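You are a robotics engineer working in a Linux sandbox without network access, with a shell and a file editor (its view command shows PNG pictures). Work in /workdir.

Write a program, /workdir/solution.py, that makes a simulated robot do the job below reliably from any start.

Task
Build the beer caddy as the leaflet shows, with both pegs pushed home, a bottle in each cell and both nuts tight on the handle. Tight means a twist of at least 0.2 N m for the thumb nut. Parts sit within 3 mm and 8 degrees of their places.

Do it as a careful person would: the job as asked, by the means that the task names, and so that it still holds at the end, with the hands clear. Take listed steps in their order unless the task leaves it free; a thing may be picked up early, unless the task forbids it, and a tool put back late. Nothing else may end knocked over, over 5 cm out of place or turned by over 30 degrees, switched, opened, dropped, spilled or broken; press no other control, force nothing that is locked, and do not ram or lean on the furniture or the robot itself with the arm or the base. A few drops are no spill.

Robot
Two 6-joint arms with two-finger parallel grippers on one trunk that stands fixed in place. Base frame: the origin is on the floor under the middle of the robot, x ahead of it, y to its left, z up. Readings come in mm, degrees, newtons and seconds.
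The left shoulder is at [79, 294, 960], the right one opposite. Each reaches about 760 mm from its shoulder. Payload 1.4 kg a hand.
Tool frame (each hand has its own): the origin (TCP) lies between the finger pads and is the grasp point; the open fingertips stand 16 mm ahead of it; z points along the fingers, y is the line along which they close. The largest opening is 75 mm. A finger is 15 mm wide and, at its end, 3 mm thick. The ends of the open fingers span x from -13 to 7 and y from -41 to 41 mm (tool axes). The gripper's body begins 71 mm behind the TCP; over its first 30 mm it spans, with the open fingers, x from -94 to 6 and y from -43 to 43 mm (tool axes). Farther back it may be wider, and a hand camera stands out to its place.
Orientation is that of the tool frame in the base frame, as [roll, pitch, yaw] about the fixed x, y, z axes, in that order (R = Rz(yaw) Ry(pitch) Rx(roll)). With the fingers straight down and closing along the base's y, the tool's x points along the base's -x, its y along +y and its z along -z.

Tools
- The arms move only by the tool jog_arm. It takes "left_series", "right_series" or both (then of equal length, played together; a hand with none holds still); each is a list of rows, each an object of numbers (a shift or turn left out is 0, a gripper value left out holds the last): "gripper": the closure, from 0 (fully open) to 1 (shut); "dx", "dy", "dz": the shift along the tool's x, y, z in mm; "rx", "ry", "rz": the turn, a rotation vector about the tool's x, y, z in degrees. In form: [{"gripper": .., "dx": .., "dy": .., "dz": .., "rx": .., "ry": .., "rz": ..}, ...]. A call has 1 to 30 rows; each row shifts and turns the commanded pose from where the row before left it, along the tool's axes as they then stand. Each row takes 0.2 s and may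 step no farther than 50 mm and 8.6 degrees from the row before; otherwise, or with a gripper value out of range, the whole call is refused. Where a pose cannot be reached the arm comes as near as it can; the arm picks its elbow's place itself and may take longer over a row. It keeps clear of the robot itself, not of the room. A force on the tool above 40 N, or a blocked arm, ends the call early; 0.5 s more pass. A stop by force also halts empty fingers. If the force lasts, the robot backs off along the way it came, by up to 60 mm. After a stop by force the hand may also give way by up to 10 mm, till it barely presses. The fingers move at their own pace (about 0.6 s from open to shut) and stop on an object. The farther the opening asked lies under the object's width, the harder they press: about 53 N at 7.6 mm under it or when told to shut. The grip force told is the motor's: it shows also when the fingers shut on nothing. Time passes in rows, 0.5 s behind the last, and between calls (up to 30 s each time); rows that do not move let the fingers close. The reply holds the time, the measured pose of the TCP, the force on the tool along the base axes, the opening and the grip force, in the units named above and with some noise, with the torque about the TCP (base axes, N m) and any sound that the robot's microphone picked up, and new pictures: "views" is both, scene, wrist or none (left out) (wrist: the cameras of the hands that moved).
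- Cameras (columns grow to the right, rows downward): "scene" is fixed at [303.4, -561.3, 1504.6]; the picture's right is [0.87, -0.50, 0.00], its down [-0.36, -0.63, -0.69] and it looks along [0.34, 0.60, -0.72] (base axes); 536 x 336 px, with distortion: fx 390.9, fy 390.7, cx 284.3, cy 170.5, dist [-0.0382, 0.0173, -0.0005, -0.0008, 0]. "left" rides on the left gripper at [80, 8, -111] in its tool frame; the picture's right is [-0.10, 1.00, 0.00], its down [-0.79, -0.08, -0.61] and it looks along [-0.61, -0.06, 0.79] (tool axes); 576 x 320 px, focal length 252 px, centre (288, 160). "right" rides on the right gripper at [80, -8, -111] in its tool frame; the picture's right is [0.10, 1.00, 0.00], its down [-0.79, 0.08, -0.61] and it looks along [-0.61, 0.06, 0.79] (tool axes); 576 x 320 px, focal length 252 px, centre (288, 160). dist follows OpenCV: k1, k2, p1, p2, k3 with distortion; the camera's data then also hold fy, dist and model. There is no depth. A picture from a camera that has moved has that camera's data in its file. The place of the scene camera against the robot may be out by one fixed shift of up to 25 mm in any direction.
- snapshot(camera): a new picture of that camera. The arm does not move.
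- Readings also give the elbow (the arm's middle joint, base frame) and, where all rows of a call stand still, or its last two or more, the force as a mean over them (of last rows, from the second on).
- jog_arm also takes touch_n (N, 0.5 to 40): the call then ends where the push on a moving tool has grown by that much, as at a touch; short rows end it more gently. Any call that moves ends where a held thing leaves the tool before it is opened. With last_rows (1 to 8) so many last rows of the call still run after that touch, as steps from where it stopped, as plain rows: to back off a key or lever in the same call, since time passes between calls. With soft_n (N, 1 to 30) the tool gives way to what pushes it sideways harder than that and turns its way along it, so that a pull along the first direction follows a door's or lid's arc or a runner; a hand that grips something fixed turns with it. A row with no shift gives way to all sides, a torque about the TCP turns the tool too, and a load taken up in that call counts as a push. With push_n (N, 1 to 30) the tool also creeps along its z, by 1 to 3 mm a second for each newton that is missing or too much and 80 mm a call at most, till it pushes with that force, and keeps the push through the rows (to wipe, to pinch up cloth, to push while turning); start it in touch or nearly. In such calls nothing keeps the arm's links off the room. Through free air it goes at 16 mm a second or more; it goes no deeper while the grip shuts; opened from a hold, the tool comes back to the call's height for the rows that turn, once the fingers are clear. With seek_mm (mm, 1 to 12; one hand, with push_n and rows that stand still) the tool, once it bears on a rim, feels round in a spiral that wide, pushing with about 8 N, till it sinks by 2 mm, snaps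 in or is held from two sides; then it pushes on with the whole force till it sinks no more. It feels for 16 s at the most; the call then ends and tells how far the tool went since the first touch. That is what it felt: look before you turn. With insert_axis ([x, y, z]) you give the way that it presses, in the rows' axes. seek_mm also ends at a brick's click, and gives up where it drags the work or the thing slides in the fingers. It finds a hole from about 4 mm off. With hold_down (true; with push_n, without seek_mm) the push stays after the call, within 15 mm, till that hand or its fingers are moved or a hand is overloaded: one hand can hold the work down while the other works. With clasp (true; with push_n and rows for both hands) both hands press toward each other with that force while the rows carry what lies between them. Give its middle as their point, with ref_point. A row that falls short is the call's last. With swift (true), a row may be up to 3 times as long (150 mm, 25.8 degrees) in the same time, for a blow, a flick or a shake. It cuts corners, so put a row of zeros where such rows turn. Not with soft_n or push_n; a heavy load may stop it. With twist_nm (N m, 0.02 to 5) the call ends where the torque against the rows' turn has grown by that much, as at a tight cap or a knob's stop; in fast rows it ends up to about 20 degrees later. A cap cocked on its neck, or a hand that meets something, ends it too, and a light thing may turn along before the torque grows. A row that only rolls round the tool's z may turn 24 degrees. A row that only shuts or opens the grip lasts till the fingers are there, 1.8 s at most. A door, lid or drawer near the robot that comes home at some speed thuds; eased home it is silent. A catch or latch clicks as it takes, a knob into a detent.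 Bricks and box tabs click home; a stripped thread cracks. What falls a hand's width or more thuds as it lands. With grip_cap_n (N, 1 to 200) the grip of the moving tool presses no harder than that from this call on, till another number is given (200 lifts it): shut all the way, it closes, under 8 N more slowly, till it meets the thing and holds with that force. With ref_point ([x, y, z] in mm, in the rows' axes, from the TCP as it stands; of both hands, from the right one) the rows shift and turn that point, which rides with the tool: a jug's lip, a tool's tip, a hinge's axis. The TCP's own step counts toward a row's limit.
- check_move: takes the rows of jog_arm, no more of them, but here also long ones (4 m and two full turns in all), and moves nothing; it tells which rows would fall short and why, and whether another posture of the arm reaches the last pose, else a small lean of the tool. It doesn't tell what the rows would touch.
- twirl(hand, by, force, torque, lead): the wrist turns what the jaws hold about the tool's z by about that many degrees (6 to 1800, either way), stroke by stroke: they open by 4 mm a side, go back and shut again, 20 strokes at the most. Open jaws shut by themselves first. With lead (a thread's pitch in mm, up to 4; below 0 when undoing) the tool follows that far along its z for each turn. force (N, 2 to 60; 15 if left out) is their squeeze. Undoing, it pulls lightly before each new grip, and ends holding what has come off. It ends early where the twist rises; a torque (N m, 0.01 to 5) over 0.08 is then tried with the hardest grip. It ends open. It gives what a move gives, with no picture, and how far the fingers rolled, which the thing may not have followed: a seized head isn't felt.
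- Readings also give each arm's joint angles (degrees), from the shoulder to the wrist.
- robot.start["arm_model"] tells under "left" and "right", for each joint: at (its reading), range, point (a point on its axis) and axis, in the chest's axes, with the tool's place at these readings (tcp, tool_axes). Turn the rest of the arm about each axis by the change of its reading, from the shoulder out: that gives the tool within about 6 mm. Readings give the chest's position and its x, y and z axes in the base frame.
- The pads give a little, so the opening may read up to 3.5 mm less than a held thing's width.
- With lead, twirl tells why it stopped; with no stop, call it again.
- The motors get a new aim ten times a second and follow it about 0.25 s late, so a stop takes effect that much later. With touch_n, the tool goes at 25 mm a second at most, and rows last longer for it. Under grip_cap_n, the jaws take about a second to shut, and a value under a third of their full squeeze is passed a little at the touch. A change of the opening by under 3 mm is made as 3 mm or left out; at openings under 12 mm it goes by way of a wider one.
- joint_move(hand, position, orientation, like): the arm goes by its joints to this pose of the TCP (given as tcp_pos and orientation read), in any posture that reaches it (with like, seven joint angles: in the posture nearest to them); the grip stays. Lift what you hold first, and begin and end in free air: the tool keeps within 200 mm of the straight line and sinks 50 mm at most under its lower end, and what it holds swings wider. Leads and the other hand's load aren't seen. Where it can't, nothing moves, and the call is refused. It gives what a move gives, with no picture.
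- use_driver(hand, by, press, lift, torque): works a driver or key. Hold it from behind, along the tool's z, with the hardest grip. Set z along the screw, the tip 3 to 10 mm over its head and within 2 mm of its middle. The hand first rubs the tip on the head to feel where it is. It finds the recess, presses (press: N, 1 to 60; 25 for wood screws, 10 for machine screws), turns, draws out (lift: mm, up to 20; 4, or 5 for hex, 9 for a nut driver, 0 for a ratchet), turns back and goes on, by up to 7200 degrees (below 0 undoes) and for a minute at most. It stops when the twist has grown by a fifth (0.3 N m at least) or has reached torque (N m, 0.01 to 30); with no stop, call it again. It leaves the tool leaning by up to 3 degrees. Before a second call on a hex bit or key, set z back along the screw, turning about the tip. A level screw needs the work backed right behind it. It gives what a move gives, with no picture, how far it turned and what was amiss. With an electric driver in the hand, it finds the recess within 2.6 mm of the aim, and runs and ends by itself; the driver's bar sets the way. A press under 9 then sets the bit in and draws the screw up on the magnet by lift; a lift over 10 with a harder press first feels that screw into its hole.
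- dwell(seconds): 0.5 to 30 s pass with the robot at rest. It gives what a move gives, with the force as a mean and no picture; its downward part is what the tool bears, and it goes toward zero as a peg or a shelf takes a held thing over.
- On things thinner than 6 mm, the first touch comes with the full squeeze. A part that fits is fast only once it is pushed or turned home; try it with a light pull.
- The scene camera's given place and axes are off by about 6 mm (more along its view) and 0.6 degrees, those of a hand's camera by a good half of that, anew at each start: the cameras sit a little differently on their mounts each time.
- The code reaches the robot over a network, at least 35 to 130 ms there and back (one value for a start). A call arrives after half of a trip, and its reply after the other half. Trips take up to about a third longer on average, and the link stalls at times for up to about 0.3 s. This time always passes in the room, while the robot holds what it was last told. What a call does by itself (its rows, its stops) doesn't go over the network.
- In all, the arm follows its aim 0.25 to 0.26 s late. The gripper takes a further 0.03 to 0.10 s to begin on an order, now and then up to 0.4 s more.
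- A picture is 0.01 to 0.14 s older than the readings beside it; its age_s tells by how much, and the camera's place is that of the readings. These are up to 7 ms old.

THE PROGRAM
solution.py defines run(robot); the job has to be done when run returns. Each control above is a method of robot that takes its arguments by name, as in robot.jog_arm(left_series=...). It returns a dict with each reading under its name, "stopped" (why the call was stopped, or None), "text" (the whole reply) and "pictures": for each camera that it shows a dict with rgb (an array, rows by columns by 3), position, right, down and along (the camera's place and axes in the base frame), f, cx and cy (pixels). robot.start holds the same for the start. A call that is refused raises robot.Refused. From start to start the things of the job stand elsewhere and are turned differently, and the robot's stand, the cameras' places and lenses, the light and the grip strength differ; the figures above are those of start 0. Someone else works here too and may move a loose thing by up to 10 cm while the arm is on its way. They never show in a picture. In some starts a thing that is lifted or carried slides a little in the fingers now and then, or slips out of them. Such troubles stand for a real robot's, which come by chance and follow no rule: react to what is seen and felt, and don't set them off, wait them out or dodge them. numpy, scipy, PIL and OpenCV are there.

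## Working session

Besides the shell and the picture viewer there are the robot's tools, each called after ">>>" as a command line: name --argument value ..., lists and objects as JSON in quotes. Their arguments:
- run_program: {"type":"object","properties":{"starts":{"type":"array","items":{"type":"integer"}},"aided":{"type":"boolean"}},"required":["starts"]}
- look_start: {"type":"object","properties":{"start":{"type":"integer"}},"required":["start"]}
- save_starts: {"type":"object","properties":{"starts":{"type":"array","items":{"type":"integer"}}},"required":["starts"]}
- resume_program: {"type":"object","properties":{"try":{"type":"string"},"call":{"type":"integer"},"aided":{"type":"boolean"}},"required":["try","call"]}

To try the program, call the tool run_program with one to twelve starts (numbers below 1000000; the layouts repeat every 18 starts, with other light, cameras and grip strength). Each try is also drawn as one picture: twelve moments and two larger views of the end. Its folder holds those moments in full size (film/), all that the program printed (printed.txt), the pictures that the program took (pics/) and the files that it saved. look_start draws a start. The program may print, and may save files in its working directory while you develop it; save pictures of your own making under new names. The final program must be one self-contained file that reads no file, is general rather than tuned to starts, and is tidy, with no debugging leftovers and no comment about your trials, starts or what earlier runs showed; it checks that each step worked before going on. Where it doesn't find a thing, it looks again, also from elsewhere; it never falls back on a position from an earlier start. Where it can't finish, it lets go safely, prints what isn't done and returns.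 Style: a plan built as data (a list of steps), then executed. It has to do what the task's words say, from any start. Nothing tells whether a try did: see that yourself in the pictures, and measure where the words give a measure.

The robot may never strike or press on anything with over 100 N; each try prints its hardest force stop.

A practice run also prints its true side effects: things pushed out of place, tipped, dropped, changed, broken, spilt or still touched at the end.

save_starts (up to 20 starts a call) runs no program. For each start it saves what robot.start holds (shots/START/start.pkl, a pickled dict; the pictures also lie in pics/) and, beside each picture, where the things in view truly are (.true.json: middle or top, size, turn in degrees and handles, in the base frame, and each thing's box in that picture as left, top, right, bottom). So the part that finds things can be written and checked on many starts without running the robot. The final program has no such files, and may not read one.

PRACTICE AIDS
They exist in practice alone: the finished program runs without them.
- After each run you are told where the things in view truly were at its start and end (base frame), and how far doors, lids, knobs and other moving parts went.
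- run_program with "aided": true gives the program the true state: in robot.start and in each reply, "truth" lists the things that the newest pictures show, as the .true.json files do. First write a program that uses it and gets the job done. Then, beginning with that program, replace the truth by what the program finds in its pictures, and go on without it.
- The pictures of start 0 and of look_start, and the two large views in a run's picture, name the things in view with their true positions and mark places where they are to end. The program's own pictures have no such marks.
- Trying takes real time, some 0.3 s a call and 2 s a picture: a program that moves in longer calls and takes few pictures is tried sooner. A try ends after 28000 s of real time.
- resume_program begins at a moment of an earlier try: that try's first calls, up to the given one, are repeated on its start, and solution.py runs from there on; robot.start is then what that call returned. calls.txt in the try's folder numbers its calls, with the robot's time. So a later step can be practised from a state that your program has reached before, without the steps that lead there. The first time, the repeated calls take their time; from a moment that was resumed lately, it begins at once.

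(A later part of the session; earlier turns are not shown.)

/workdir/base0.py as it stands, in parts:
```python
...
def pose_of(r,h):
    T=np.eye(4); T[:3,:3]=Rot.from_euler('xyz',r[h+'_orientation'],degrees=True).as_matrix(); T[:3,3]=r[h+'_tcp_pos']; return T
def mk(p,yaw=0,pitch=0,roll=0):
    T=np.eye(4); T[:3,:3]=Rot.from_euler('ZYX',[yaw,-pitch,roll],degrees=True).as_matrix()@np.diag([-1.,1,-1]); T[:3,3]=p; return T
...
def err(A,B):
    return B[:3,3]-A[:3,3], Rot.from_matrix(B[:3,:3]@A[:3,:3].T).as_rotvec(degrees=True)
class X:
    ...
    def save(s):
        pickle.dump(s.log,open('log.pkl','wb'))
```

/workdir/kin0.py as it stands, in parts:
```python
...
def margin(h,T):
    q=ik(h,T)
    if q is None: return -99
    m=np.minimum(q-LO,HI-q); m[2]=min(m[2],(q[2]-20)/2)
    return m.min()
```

View /workdir/runs/003_start3/film.png

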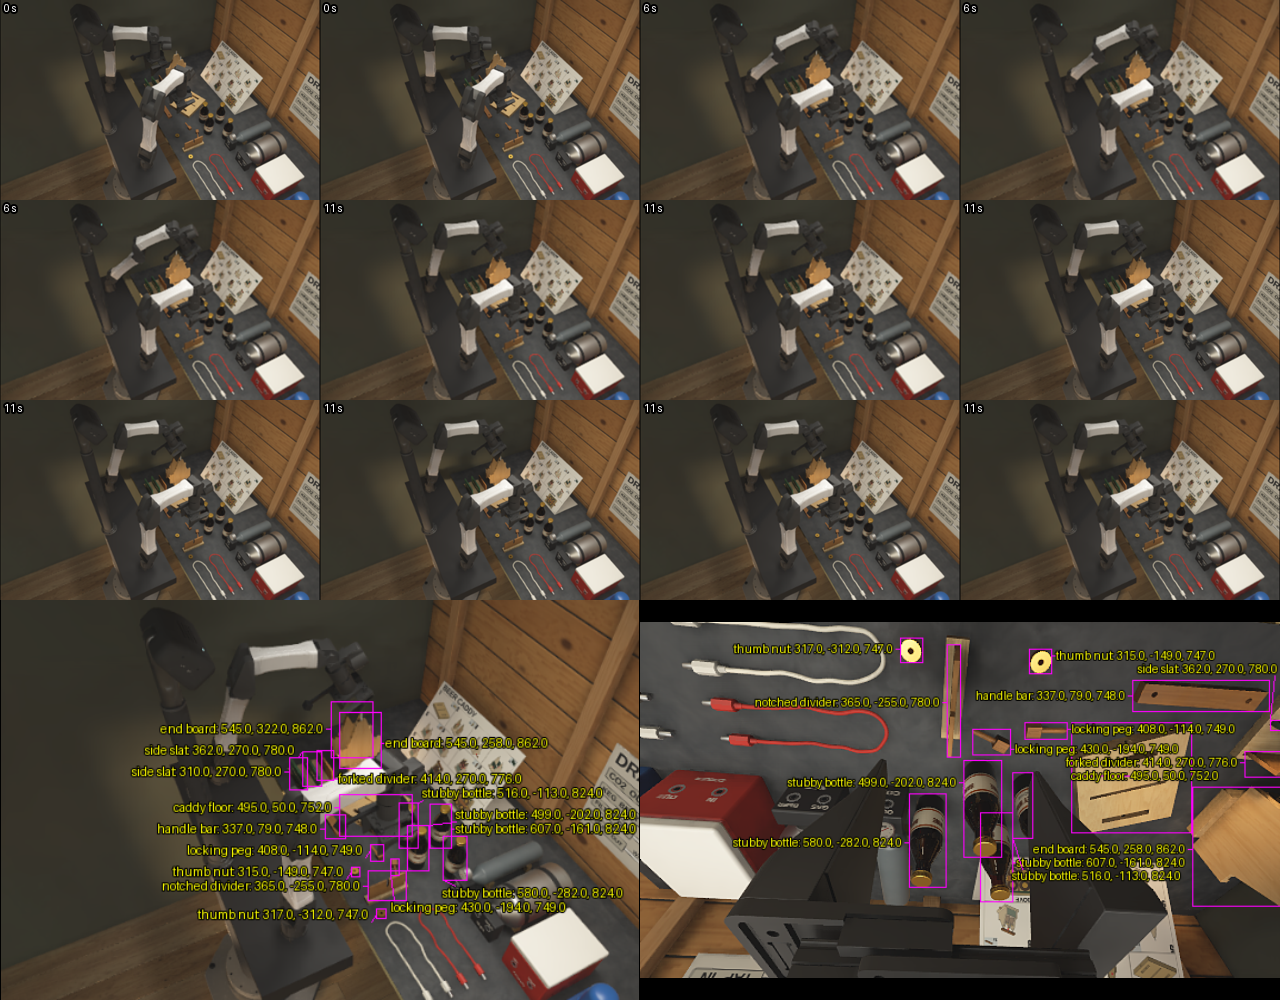

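```bash
cd /workdir; python3 - <<'E'
from kin0 import *; from base0 import *
print('max radius by z and pitch (J6=0)')
for z in (750,800,850,900,930,960,990,1020,1050,1100):
    print(z,[max([r for r in range(100,800,5) if margin('left',mk([60+r,300,z],0,p))>2] or [0]) for p in (0,10,20,30,45,60,75,90)],
     [min([r for r in range(100,800,5) if margin('left',mk([60+r,300,z],0,p))>2] or [0]) for p in (0,10,20,30,45,60,75,90)])
# leaflet position in start 3 from the pictures
L=pickle.load(open('runs/003_start3/log.pkl','rb'))
p=L[3]['pictures']['left']
def ray(p,u,v):
    d=p['along']+p['right']*(u-p['cx'])/p['f']+p['down']*(v-p['cy'])/p['f']; return d
for (U,V) in [(292,884-448),(622,853-448)]:
    u,v=576-U/1.4,320-V/1.4; d=ray(p,u,v); print(p['position']+d*(742-p['position'][2])/d[2])
E
```

```text
max radius by z and pitch (J6=0)
750 [485, 530, 570, 615, 670, 715, 740, 745] [100, 110, 150, 195, 255, 335, 475, 595]
800 [480, 525, 565, 610, 670, 720, 750, 760] [100, 100, 110, 165, 245, 300, 430, 575]
850 [470, 510, 555, 600, 660, 715, 750, 770] [100, 100, 100, 100, 185, 290, 350, 540]
900 [445, 495, 540, 585, 650, 710, 750, 770] [100, 100, 100, 100, 120, 185, 325, 480]
930 [425, 485, 525, 575, 640, 700, 745, 770] [100, 100, 100, 100, 100, 170, 300, 410]
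960 [395, 465, 515, 560, 630, 695, 740, 770] [100, 100, 100, 100, 100, 155, 215, 345]
990 [355, 440, 495, 545, 615, 680, 735, 765] [100, 100, 100, 100, 100, 130, 205, 320]
1020 [280, 400, 475, 525, 600, 670, 725, 760] [170, 110, 100, 100, 100, 125, 185, 235]
1050 [0, 340, 445, 500, 580, 655, 715, 755] [0, 170, 115, 100, 100, 125, 160, 225]
1100 [0, 0, 345, 455, 540, 620, 690, 740] [0, 0, 215, 135, 100, 125, 150, 190]
[729.59 248.73 742.  ]
[ 727.38 -181.26  742.  ]
```

```bash
cd /workdir; cat > solution.py <<'E'
import sys; sys.path.insert(0,'/workdir')
from base0 import *
from kin0 import *
def run(robot):
    x=X(robot)
    def go(h,T,v='wrist'):
        m=margin(h,T)
        if m<1: print('skip',T[:3,3],m); return
        return x.go(h,T,v)
    go('right',mk([300,-330,1020],0,20),'none')
    go('left',mk([350,120,1040],-20,25),'none')
    go('left',mk([500,100,1040],-20,45),'none')
    for p,yaw,pitch in [([690,130,1000],-10,62),([690,20,1000],-15,68),([690,20,900],-15,58),([690,130,900],-10,55),([680,130,820],-10,48),([680,20,820],-18,55),([670,-20,800],-20,55)]:
        go('left',mk(p,yaw,pitch))
    go('left',mk([560,50,880],-20,30))
    # fine motion tests
    T=x.cmd['left'].copy()
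    for i in range(3):
        r=robot.jog_arm(left_series=[{}]*2); print('null',*err(T,pose_of(r,'left')),r['left_ft_force'])
    for ax in (0,1,2):
      for sg in (1,-1):
        for i in range(6):
            T=T.copy(); T[ax,3]+=sg*1.0
            go('left',T,'none')
    x.save()
E
```

```text
(no output)
```

>>> run_program --starts '[3]'

```text
start 3: the program ran to its end; ended at 48 s after 50 calls; force stops 0; side effects: none; picture: runs/004_start3/film.png
truly, at the start (base frame, mm): caddy floor middle [495.0, 50.0, 752.0], turned -156.0 degrees; end board middle [545.0, 322.0, 862.0], turned -90.0 degrees; locking peg middle [430.0, -194.0, 749.0], turned -113.0 degrees; side slat middle [310.0, 270.0, 780.0], turned -90.0 degrees; end board middle [545.0, 258.0, 862.0], turned 90.0 degrees; locking peg middle [408.0, -114.0, 749.0], turned -86.0 degrees; side slat middle [362.0, 270.0, 780.0], turned -90.0 degrees; notched divider middle [365.0, -255.0, 780.0], turned 0.0 degrees; forked divider middle [414.0, 270.0, 776.0], turned -90.0 degrees; handle bar middle [337.0, 79.0, 748.0], turned -88.0 degrees; stubby bottle middle [607.0, -161.0, 824.0], turned 74.0 degrees; stubby bottle middle [580.0, -282.0, 824.0], turned 100.0 degrees; stubby bottle middle [516.0, -113.0, 824.0], turned -138.0 degrees; stubby bottle middle [499.0, -202.0, 824.0], turned 94.0 degrees; thumb nut middle [315.0, -149.0, 747.0], turned 165.0 degrees; thumb nut middle [317.0, -312.0, 747.0], turned 44.0 degrees
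truly, at the end (base frame, mm): caddy floor middle [495.0, 50.0, 752.0], turned -156.0 degrees; end board middle [545.0, 322.0, 862.0], turned -90.0 degrees; locking peg middle [430.0, -194.0, 749.0], turned -113.0 degrees; side slat middle [310.0, 270.0, 780.0], turned -90.0 degrees; end board middle [545.0, 258.0, 862.0], turned 90.0 degrees; locking peg middle [408.0, -114.0, 749.0], turned -86.0 degrees; side slat middle [362.0, 270.0, 780.0], turned -90.0 degrees; notched divider middle [365.0, -255.0, 780.0], turned 0.0 degrees; forked divider middle [414.0, 270.0, 776.0], turned -90.0 degrees; handle bar middle [337.0, 79.0, 748.0], turned -88.0 degrees; stubby bottle middle [607.0, -161.0, 824.0], turned 74.0 degrees; stubby bottle middle [580.0, -282.0, 824.0], turned 100.0 degrees; stubby bottle middle [516.0, -113.0, 824.0], turned -138.0 degrees; stubby bottle middle [499.0, -202.0, 824.0], turned 94.0 degrees; thumb nut middle [315.0, -149.0, 747.0], turned 165.0 degrees; thumb nut middle [317.0, -312.0, 747.0], turned 44.0 degrees
.2] [1.01 1.23 0.09] F [0.1, -1.2, 0.2] q [26.9, 51.5, 0.0, 57.3, 43.0, 93.8, 5.9] None
left t 35.5 cmd [560.  54. 880.] err [ -3.9   1.  -10.1] [1.01 1.23 0.09] F [-0.1, -0.1, 0.7] q [26.9, 51.5, 0.0, 57.3, 42.9, 93.8, 5.9] None
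left t 36.2 cmd [560.  53. 880.] err [ -4.1   1.6 -10.1] [1.01 1.23 0.09] F [-1.6, 1.2, -0.3] q [27.0, 51.5, 0.0, 57.2, 43.0, 93.8, 5.9] None
left t 37.0 cmd [560.  52. 880.] err [-3.3  0.5 -8.1] [ 0.87  0.85 -0.  ] F [-2.5, 1.3, -0.5] q [27.2, 51.6, 0.0, 56.8, 43.0, 93.8, 6.0] None
left t 37.8 cmd [560.  51. 880.] err [-3.   1.8 -8. ] [ 0.79  0.88 -0.05] F [-1.7, 0.0, 0.2] q [27.1, 51.6, 0.0, 56.8, 43.0, 93.8, 6.0] None
left t 38.6 cmd [560.  50. 880.] err [-3.2  2.5 -7.8] [ 0.79  0.88 -0.05] F [-0.2, 1.6, -0.2] q [27.2, 51.5, 0.0, 56.8, 43.0, 93.8, 6.0] None
left t 39.4 cmd [560.  50. 881.] err [-2.1  1.4 -7. ] [ 0.68  0.6  -0.15] F [-1.3, 1.4, -1.5] q [27.2, 51.5, 0.0, 56.5, 43.0, 93.8, 6.0] None
left t 40.2 cmd [560.  50. 882.] err [-1.9  1.6 -7.8] [ 0.68  0.6  -0.05] F [-0.7, -0.3, -1.0] q [27.2, 51.5, 0.0, 56.5, 43.0, 93.8, 6.0] None
left t 40.9 cmd [560.  50. 883.] err [-1.   2.4 -8. ] [ 0.65  0.51 -0.05] F [-2.3, 0.7, -0.8] q [27.1, 51.5, 0.0, 56.3, 43.0, 93.8, 5.9] None
left t 41.7 cmd [560.  50. 884.] err [-0.1  1.2 -5.8] [ 0.43  0.16 -0.1 ] F [-1.4, 0.1, -0.4] q [27.1, 51.5, 0.0, 55.7, 43.3, 93.8, 6.0] None
left t 42.5 cmd [560.  50. 885.] err [-0.1  1.2 -6.7] [ 0.43  0.16 -0.1 ] F [-1.1, -0.2, -0.3] q [27.1, 51.5, 0.0, 55.7, 43.3, 93.8, 6.0] None
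left t 43.2 cmd [560.  50. 886.] err [ 0.   1.5 -7.7] [ 0.46  0.26 -0.1 ] F [-1.1, 0.6, -0.2] q [27.1, 51.5, 0.0, 55.7, 43.4, 93.8, 5.9] None
left t 44.0 cmd [560.  50. 885.] err [-0.2  0.5 -6.6] [ 0.43  0.16 -0.1 ] F [-2.5, 0.5, -0.7] q [27.2, 51.5, 0.0, 55.7, 43.4, 93.8, 6.0] None
left t 44.8 cmd [560.  50. 884.] err [ 0.   0.9 -5.6] [ 0.43  0.16 -0.1 ] F [1.0, -0.3, -0.4] q [27.1, 51.5, 0.0, 55.7, 43.3, 93.8, 6.0] None
left t 45.5 cmd [560.  50. 883.] err [ 0.   0.9 -4.6] [ 0.43  0.16 -0.1 ] F [-0.2, -0.2, 0.2] q [27.1, 51.5, 0.0, 55.7, 43.4, 93.8, 6.0] None
left t 46.3 cmd [560.  50. 882.] err [ 0.   0.9 -3.7] [ 0.43  0.16 -0.1 ] F [0.4, -0.2, 0.5] q [27.1, 51.5, 0.0, 55.7, 43.3, 93.8, 6.0] None
left t 47.1 cmd [560.  50. 881.] err [-0.1  0.7 -2.7] [ 0.43  0.16 -0.1 ] F [1.2, 0.1, -0.1] q [27.2, 51.5, 0.0, 55.7, 43.3, 93.8, 6.0] None
left t 47.9 cmd [560.  50. 880.] err [ 0.   0.9 -1.7] [ 0.43  0.16 -0.1 ] F [1.0, -1.1, 0.5] q [27.1, 51.5, 0.0, 55.7, 43.3, 93.8, 6.0] None
```

```bash
cd /workdir; cut -c1-130 runs/004_start3/printed.txt | head -42
cat > mont.py <<'E'
import sys,cv2,numpy as np
# mont.py out scale cols [flip] files...
out,s,c=sys.argv[1],float(sys.argv[2]),int(sys.argv[3]); f=sys.argv[4:]
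ims=[]
for x in f:
    im=cv2.imread(x)
    if 'left' in x or 'right' in x: im=im[::-1,::-1]
    im=cv2.resize(im,None,fx=s,fy=s,interpolation=cv2.INTER_CUBIC)
    cv2.putText(im,x.split('/')[-1][:-4],(4,16),0,0.55,(0,255,255),1); ims.append(im)
H=max(i.shape[0] for i in ims);W=max(i.shape[1] for i in ims)
ims=[cv2.copyMakeBorder(i,0,H-i.shape[0],0,W-i.shape[1],0) for i in ims]
while len(ims)%c: ims.append(ims[0]*0)
cv2.imwrite(out,np.vstack([np.hstack(ims[j:j+c]) for j in range(0,len(ims),c)]))
E
ls runs/004_start3/pics/*.png | head -20; python3 mont.py v/a.png 1.5 2 $(ls runs/004_start3/pics/*left.png | sed -n 2,7p)
```

```text
right t 2.0 cmd [ 300. -330. 1020.] err [1.3 0.7 0. ] [-0.37  0.8  -0.43] F [0.1, 0.0, 0.6] q [-7.0, -13.7, 0.0, 107.2, 67.4, 88.2
left t 3.5 cmd [ 350.  120. 1040.] err [-0.9 -0.3 -2.9] [-0.17  1.44  0.71] F [0.2, 0.6, -0.1] q [32.7, 4.0, 0.0, 88.1, 64.7, 94.8
left t 5.3 cmd [ 500.  100. 1040.] err [-5.9  0.9  0.8] [0.27 0.54 0.27] F [-2.5, 1.3, -1.6] q [25.7, 15.6, 0.0, 81.6, 38.7, 94.2,
left t 7.3 cmd [ 690.  130. 1000.] err [-4.  -4.2  4.1] [-0.26  0.15 -0.73] F [-4.7, 1.5, -0.6] q [16.6, 45.2, 0.0, 56.3, 16.8, 95
left t 8.7 cmd [ 690.   20. 1000.] err [-1.2 -0.1  4.5] [ 0.4  -0.11 -0.38] F [-0.9, 0.1, 0.0] q [26.2, 53.8, 0.0, 45.5, 13.2, 100
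left t 10.2 cmd [690.  20. 900.] err [ 0.6 -0.4  8.5] [ 0.22 -0.99 -0.03] F [-5.0, 2.0, -1.2] q [26.0, 63.8, 0.0, 41.2, 16.5, 99.6
left t 11.5 cmd [690. 130. 900.] err [ -0.8   0.5 -11.1] [0.04 0.91 0.34] F [0.1, -0.6, 0.3] q [16.1, 54.7, 0.0, 59.7, 11.6, 95.1,
left t 12.7 cmd [680. 130. 820.] err [-1.2  1.3  6.6] [ 0.17 -0.54  0.1 ] F [-0.8, -0.1, 0.7] q [16.2, 60.4, 0.0, 59.9, 11.4, 94.9
left t 14.2 cmd [680.  20. 820.] err [-1.4  1.9  4.1] [ 0.15  0.48 -0.1 ] F [-0.3, 0.7, -0.1] q [25.4, 67.7, 0.0, 50.0, 8.0, 96.0,
left t 15.2 cmd [670. -20. 800.] err [-0.1 -0.8  6.2] [-0.1  -0.28 -0.6 ] F [-3.7, 2.0, 0.2] q [29.1, 72.9, 0.0, 44.2, 7.9, 97.0, 
left t 16.9 cmd [560.  50. 880.] err [ 1.2 -3.1 -8.4] [ 0.7  -0.37 -0.35] F [3.7, -1.9, 0.0] q [27.6, 52.1, 0.0, 56.3, 41.7, 94.3,
null [ -1.5  -1.6 -10. ] [ 0.81  0.45 -0.25] [0.2, -0.2, -1.4]
null [-1.4 -1.6 -9.9] [ 0.81  0.45 -0.25] [-0.3, -0.3, -0.3]
null [-1.3 -1.6 -9.7] [ 0.81  0.45 -0.25] [-0.1, -0.2, -1.0]
left t 20.7 cmd [561.  50. 880.] err [-1.9 -1.9 -8.1] [ 0.66  0.29 -0.3 ] F [-0.5, 1.0, -1.3] q [27.5, 52.2, 0.0, 55.8, 42.8, 94.0
left t 21.4 cmd [562.  50. 880.] err [-1.6 -2.2 -5.9] [ 0.59  0.1  -0.3 ] F [-0.8, 0.9, -1.2] q [27.5, 52.2, 0.0, 55.4, 42.9, 94.0
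left t 22.2 cmd [563.  50. 880.] err [-0.7 -2.3 -2.6] [ 0.41 -0.15 -0.25] F [-0.5, 1.1, -0.9] q [27.4, 52.2, 0.0, 54.8, 43.2, 93.9
left t 23.0 cmd [564.  50. 880.] err [-0.7 -2.2 -1.3] [ 0.34 -0.34 -0.15] F [0.1, 1.1, 0.2] q [27.3, 52.2, 0.0, 54.5, 43.3, 93.9, 
left t 23.8 cmd [565.  50. 880.] err [-1.7 -2.1 -1.3] [ 0.3  -0.43 -0.15] F [-2.0, 0.2, -0.4] q [27.3, 52.2, 0.0, 54.5, 43.3, 93.9
left t 24.5 cmd [566.  50. 880.] err [-0.5 -2.2  3. ] [ 0.08 -0.78 -0.1 ] F [-2.9, 1.0, -0.3] q [27.2, 52.2, 0.0, 53.6, 43.7, 93.9
left t 25.3 cmd [565.  50. 880.] err [ 0.6 -2.1  3. ] [ 0.08 -0.78 -0.1 ] F [-1.1, 0.4, 0.2] q [27.2, 52.2, 0.0, 53.6, 43.7, 93.9,
left t 26.1 cmd [564.  50. 880.] err [ 1.6 -2.2  3.2] [ 0.08 -0.78 -0.1 ] F [0.7, -0.9, 0.1] q [27.2, 52.2, 0.0, 53.6, 43.7, 93.9,
left t 26.9 cmd [563.  50. 880.] err [ 1.9 -3.2  3. ] [ 0.08 -0.78 -0.2 ] F [1.5, -1.1, 1.2] q [27.3, 52.2, 0.0, 53.6, 43.7, 93.9,
left t 27.6 cmd [562.  50. 880.] err [ 1.  -1.  -0.2] [ 0.29 -0.21 -0.1 ] F [1.2, -1.1, 0.9] q [27.2, 52.2, 0.0, 54.3, 43.7, 93.9,
left t 28.4 cmd [561.  50. 880.] err [-0.1  0.2 -3.6] [ 0.58  0.32 -0.15] F [1.0, -0.3, -0.1] q [27.2, 52.2, 0.0, 54.9, 43.6, 93.9
left t 29.3 cmd [560.  50. 880.] err [ 0.1  0.4 -4.8] [ 0.65  0.51 -0.15] F [2.4, -1.4, 0.9] q [27.2, 52.2, 0.0, 55.1, 43.6, 93.9,
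left t 30.1 cmd [560.  51. 880.] err [-1.8  0.4 -7.8] [ 0.87  0.85 -0.1 ] F [1.4, -1.7, 0.3] q [27.2, 52.1, 0.0, 55.7, 43.5, 93.9,
left t 30.9 cmd [560.  52. 880.] err [-1.7 -0.4 -7.8] [ 0.87  0.85 -0.1 ] F [2.0, -1.7, 0.6] q [27.2, 52.1, 0.0, 55.7, 43.5, 93.9,
left t 31.6 cmd [560.  53. 880.] err [-2.8 -0.8 -9.3] [ 0.94  1.04 -0.11] F [2.6, -1.8, -0.2] q [27.2, 52.0, 0.0, 56.3, 43.3, 93.8
left t 32.4 cmd [560.  54. 880.] err [-2.8 -1.7 -9.5] [ 0.94  1.04 -0.11] F [2.5, -0.6, 1.3] q [27.2, 52.0, 0.0, 56.3, 43.3, 93.8,
left t 33.2 cmd [560.  55. 880.] err [ -3.5  -1.1 -10.6] [ 1.01  1.23 -0.01] F [1.6, -1.3, 0.2] q [27.0, 51.8, 0.0, 56.8, 43.1, 93
left t 34.0 cmd [560.  56. 880.] err [-3.9 -1.  -9.7] [1.01 1.23 0.09] F [3.6, -1.6, 0.7] q [26.9, 51.5, 0.0, 57.3, 42.9, 93.8, 5.
left t 34.7 cmd [560.  55. 880.] err [ -4.    0.  -10.2] [1.01 1.23 0.09] F [0.1, -1.2, 0.2] q [26.9, 51.5, 0.0, 57.3, 43.0, 93.8,
left t 35.5 cmd [560.  54. 880.] err [ -3.9   1.  -10.1] [1.01 1.23 0.09] F [-0.1, -0.1, 0.7] q [26.9, 51.5, 0.0, 57.3, 42.9, 93.8
left t 36.2 cmd [560.  53. 880.] err [ -4.1   1.6 -10.1] [1.01 1.23 0.09] F [-1.6, 1.2, -0.3] q [27.0, 51.5, 0.0, 57.2, 43.0, 93.8
left t 37.0 cmd [560.  52. 880.] err [-3.3  0.5 -8.1] [ 0.87  0.85 -0.  ] F [-2.5, 1.3, -0.5] q [27.2, 51.6, 0.0, 56.8, 43.0, 93.8
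left t 37.8 cmd [560.  51. 880.] err [-3.   1.8 -8. ] [ 0.79  0.88 -0.05] F [-1.7, 0.0, 0.2] q [27.1, 51.6, 0.0, 56.8, 43.0, 93.8,
left t 38.6 cmd [560.  50. 880.] err [-3.2  2.5 -7.8] [ 0.79  0.88 -0.05] F [-0.2, 1.6, -0.2] q [27.2, 51.5, 0.0, 56.8, 43.0, 93.8
left t 39.4 cmd [560.  50. 881.] err [-2.1  1.4 -7. ] [ 0.68  0.6  -0.15] F [-1.3, 1.4, -1.5] q [27.2, 51.5, 0.0, 56.5, 43.0, 93.8
left t 40.2 cmd [560.  50. 882.] err [-1.9  1.6 -7.8] [ 0.68  0.6  -0.05] F [-0.7, -0.3, -1.0] q [27.2, 51.5, 0.0, 56.5, 43.0, 93.
left t 40.9 cmd [560.  50. 883.] err [-1.   2.4 -8. ] [ 0.65  0.51 -0.05] F [-2.3, 0.7, -0.8] q [27.1, 51.5, 0.0, 56.3, 43.0, 93.8
left t 41.7 cmd [560.  50. 884.] err [-0.1  1.2 -5.8] [ 0.43  0.16 -0.1 ] F [-1.4, 0.1, -0.4] q [27.1, 51.5, 0.0, 55.7, 43.3, 93.8
runs/004_start3/pics/000_left.png
runs/004_start3/pics/000_right.png
runs/004_start3/pics/000_scene.png
runs/004_start3/pics/005_left.png
runs/004_start3/pics/006_left.png
runs/004_start3/pics/007_left.png
runs/004_start3/pics/008_left.png
runs/004_start3/pics/010_left.png
runs/004_start3/pics/011_left.png
runs/004_start3/pics/012_left.png
runs/004_start3/pics/013_left.png
```

View /workdir/v/a.png

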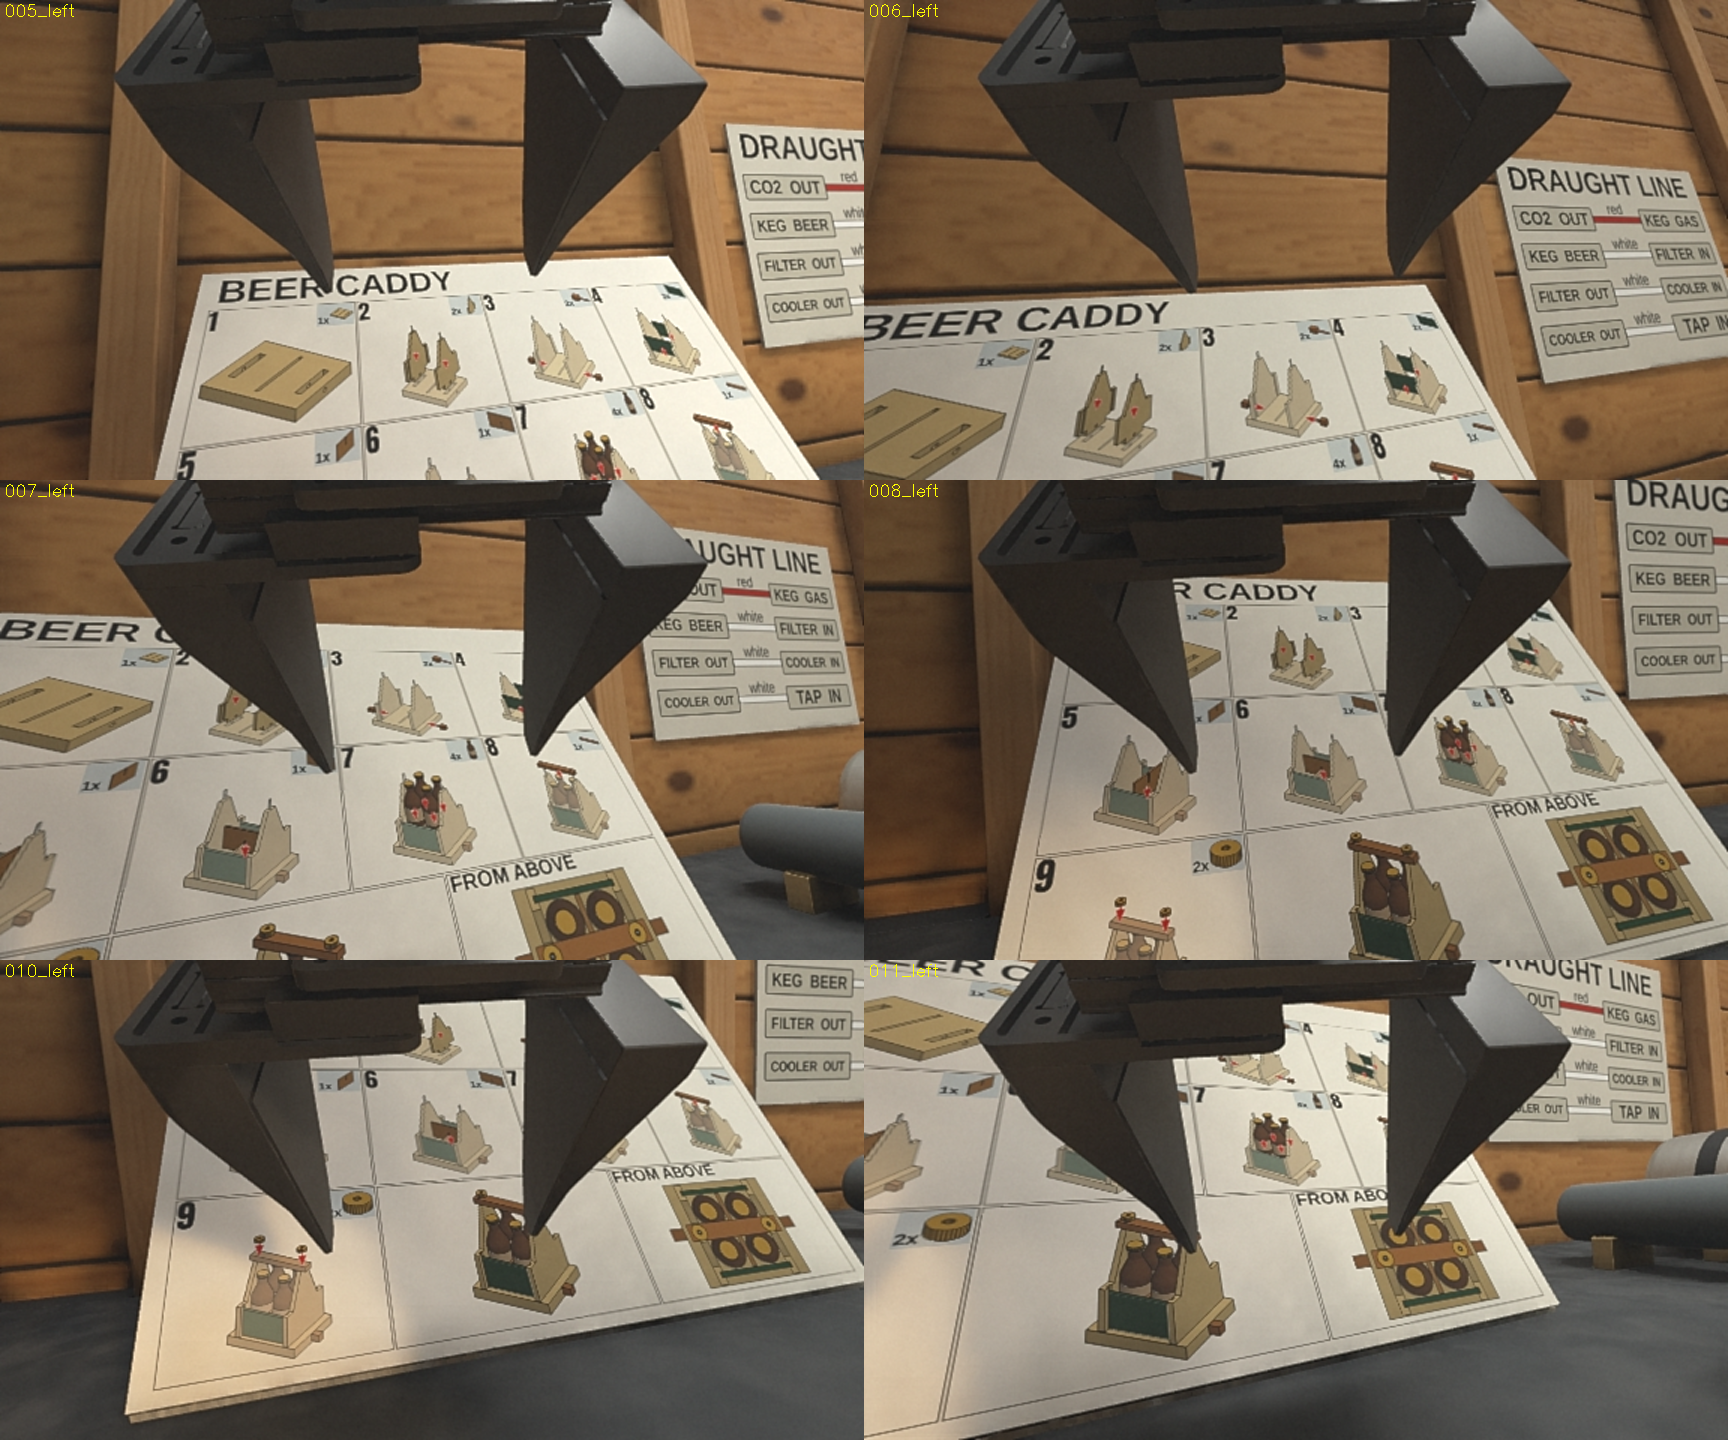

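```bash
cd /workdir; cat > solution.py <<'E'
import sys; sys.path.insert(0,'/workdir')
from base0 import *
from kin0 import *
def run(robot):
    sys.stdout=open('out.txt','w')
    t0=time.time()
    x=X(robot)
    def go(h,T,v='wrist'):
        m=margin(h,T)
        if m<1: print('skip',T[:3,3],m); return
        r=x.go(h,T,'none')
        if v!='none':
            r=robot.jog_arm(**{h+'_series':[{}]},views='wrist'); x.log.append(r)
        print(time.time()-t0)
    L='left';R='right'
    # slat rack and end boards
    go(L,mk([280,270,950],0,0))
    go(L,mk([330,200,900],0,0))
    go(L,mk([340,170,880],50,0))
    go(L,mk([400,170,900],60,10))
    go(L,mk([340,290,940],0,15))
    go(L,mk([370,290,880],0,20))
    go(L,mk([370,290,960],0,15),'none')
    go(L,mk([400,290,1030],0,15))
    go(L,mk([450,290,1020],0,15))
    go(L,mk([400,120,1010],20,15))
    go(L,mk([450,130,950],65,20))
    go(L,mk([450,150,860],65,20))
    # floor
    go(L,mk([440,60,900],0,5))
    go(L,mk([440,40,830],0,5))
    go(L,mk([500,30,830],0,10))
    go(L,mk([380,30,800],0,15))
    go(L,mk([470,90,830],-70,5))
    go(L,mk([320,20,830],0,0))
    go(L,mk([320,20,830],-70,0))
    go(L,mk([250,45,790],0,0))
    go(L,mk([300,150,1000],0,10),'none')
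    go(R,mk([300,-250,950],0,0))
    go(R,mk([320,-170,800],0,0))
    go(R,mk([320,-170,900],0,0),'none')
    go(R,mk([315,-290,860],90,0))
    go(R,mk([315,-330,840],90,10))
    go(R,mk([315,-330,950],90,10),'none')
    go(R,mk([360,-160,950],0,10))
    go(R,mk([360,-160,870],0,20))
    x.save()
E
```

```text
(no output)
```

>>> run_program --starts '[5]'

```text
start 5: the program ran to its end; ended at 75 s after 54 calls; force stops 0; side effects: none; picture: runs/005_start5/film.png
truly, at the start (base frame, mm): caddy floor middle [493.0, 26.0, 752.0], turned 6.0 degrees; end board middle [495.0, 322.0, 862.0], turned -90.0 degrees; locking peg middle [361.0, -168.0, 749.0], turned -93.0 degrees; side slat middle [260.0, 270.0, 780.0], turned -90.0 degrees; end board middle [495.0, 258.0, 862.0], turned 90.0 degrees; locking peg middle [302.0, -178.0, 749.0], turned -65.0 degrees; side slat middle [312.0, 270.0, 780.0], turned -90.0 degrees; notched divider middle [315.0, -255.0, 780.0], turned 0.0 degrees; forked divider middle [364.0, 270.0, 776.0], turned -90.0 degrees; handle bar middle [326.0, 17.0, 748.0], turned -70.0 degrees; stubby bottle middle [552.0, -110.0, 824.0], turned 85.0 degrees; stubby bottle middle [550.0, -218.0, 824.0], turned -106.0 degrees; stubby bottle middle [448.0, -114.0, 824.0], turned 88.0 degrees; stubby bottle middle [438.0, -200.0, 824.0], turned 61.0 degrees; thumb nut middle [462.0, 192.0, 747.0], turned 103.0 degrees; thumb nut middle [239.0, 45.0, 747.0], turned -110.0 degrees
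truly, at the end (base frame, mm): caddy floor middle [493.0, 26.0, 752.0], turned 6.0 degrees; end board middle [495.0, 322.0, 862.0], turned -90.0 degrees; locking peg middle [361.0, -168.0, 749.0], turned -93.0 degrees; side slat middle [260.0, 270.0, 780.0], turned -90.0 degrees; end board middle [495.0, 258.0, 862.0], turned 90.0 degrees; locking peg middle [302.0, -178.0, 749.0], turned -65.0 degrees; side slat middle [312.0, 270.0, 780.0], turned -90.0 degrees; notched divider middle [315.0, -255.0, 780.0], turned 0.0 degrees; forked divider middle [364.0, 270.0, 776.0], turned -90.0 degrees; handle bar middle [326.0, 17.0, 748.0], turned -70.0 degrees; stubby bottle middle [552.0, -110.0, 824.0], turned 85.0 degrees; stubby bottle middle [550.0, -218.0, 824.0], turned -106.0 degrees; stubby bottle middle [448.0, -114.0, 824.0], turned 88.0 degrees; stubby bottle middle [438.0, -200.0, 824.0], turned 61.0 degrees; thumb nut middle [462.0, 192.0, 747.0], turned 103.0 degrees; thumb nut middle [239.0, 45.0, 747.0], turned -110.0 degrees
```

```bash
cd /workdir; d=$(ls -d runs/* | tail -1); grep skip $d/out.txt; tail -1 $d/out.txt;  python3 mont.py v/a.png 1.4 2 $(ls $d/pics/*left.png | sed -n 2,9p); python3 mont.py v/b.png 1.4 2 $(ls $d/pics/*left.png | sed -n 10,17p);  python3 mont.py v/c.png 1.4 2 $(ls $d/pics/*left.png | sed -n 19,20p) $(ls $d/pics/*right.png | sed -n 2,7p)
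```

```text
71.28858828544617
```

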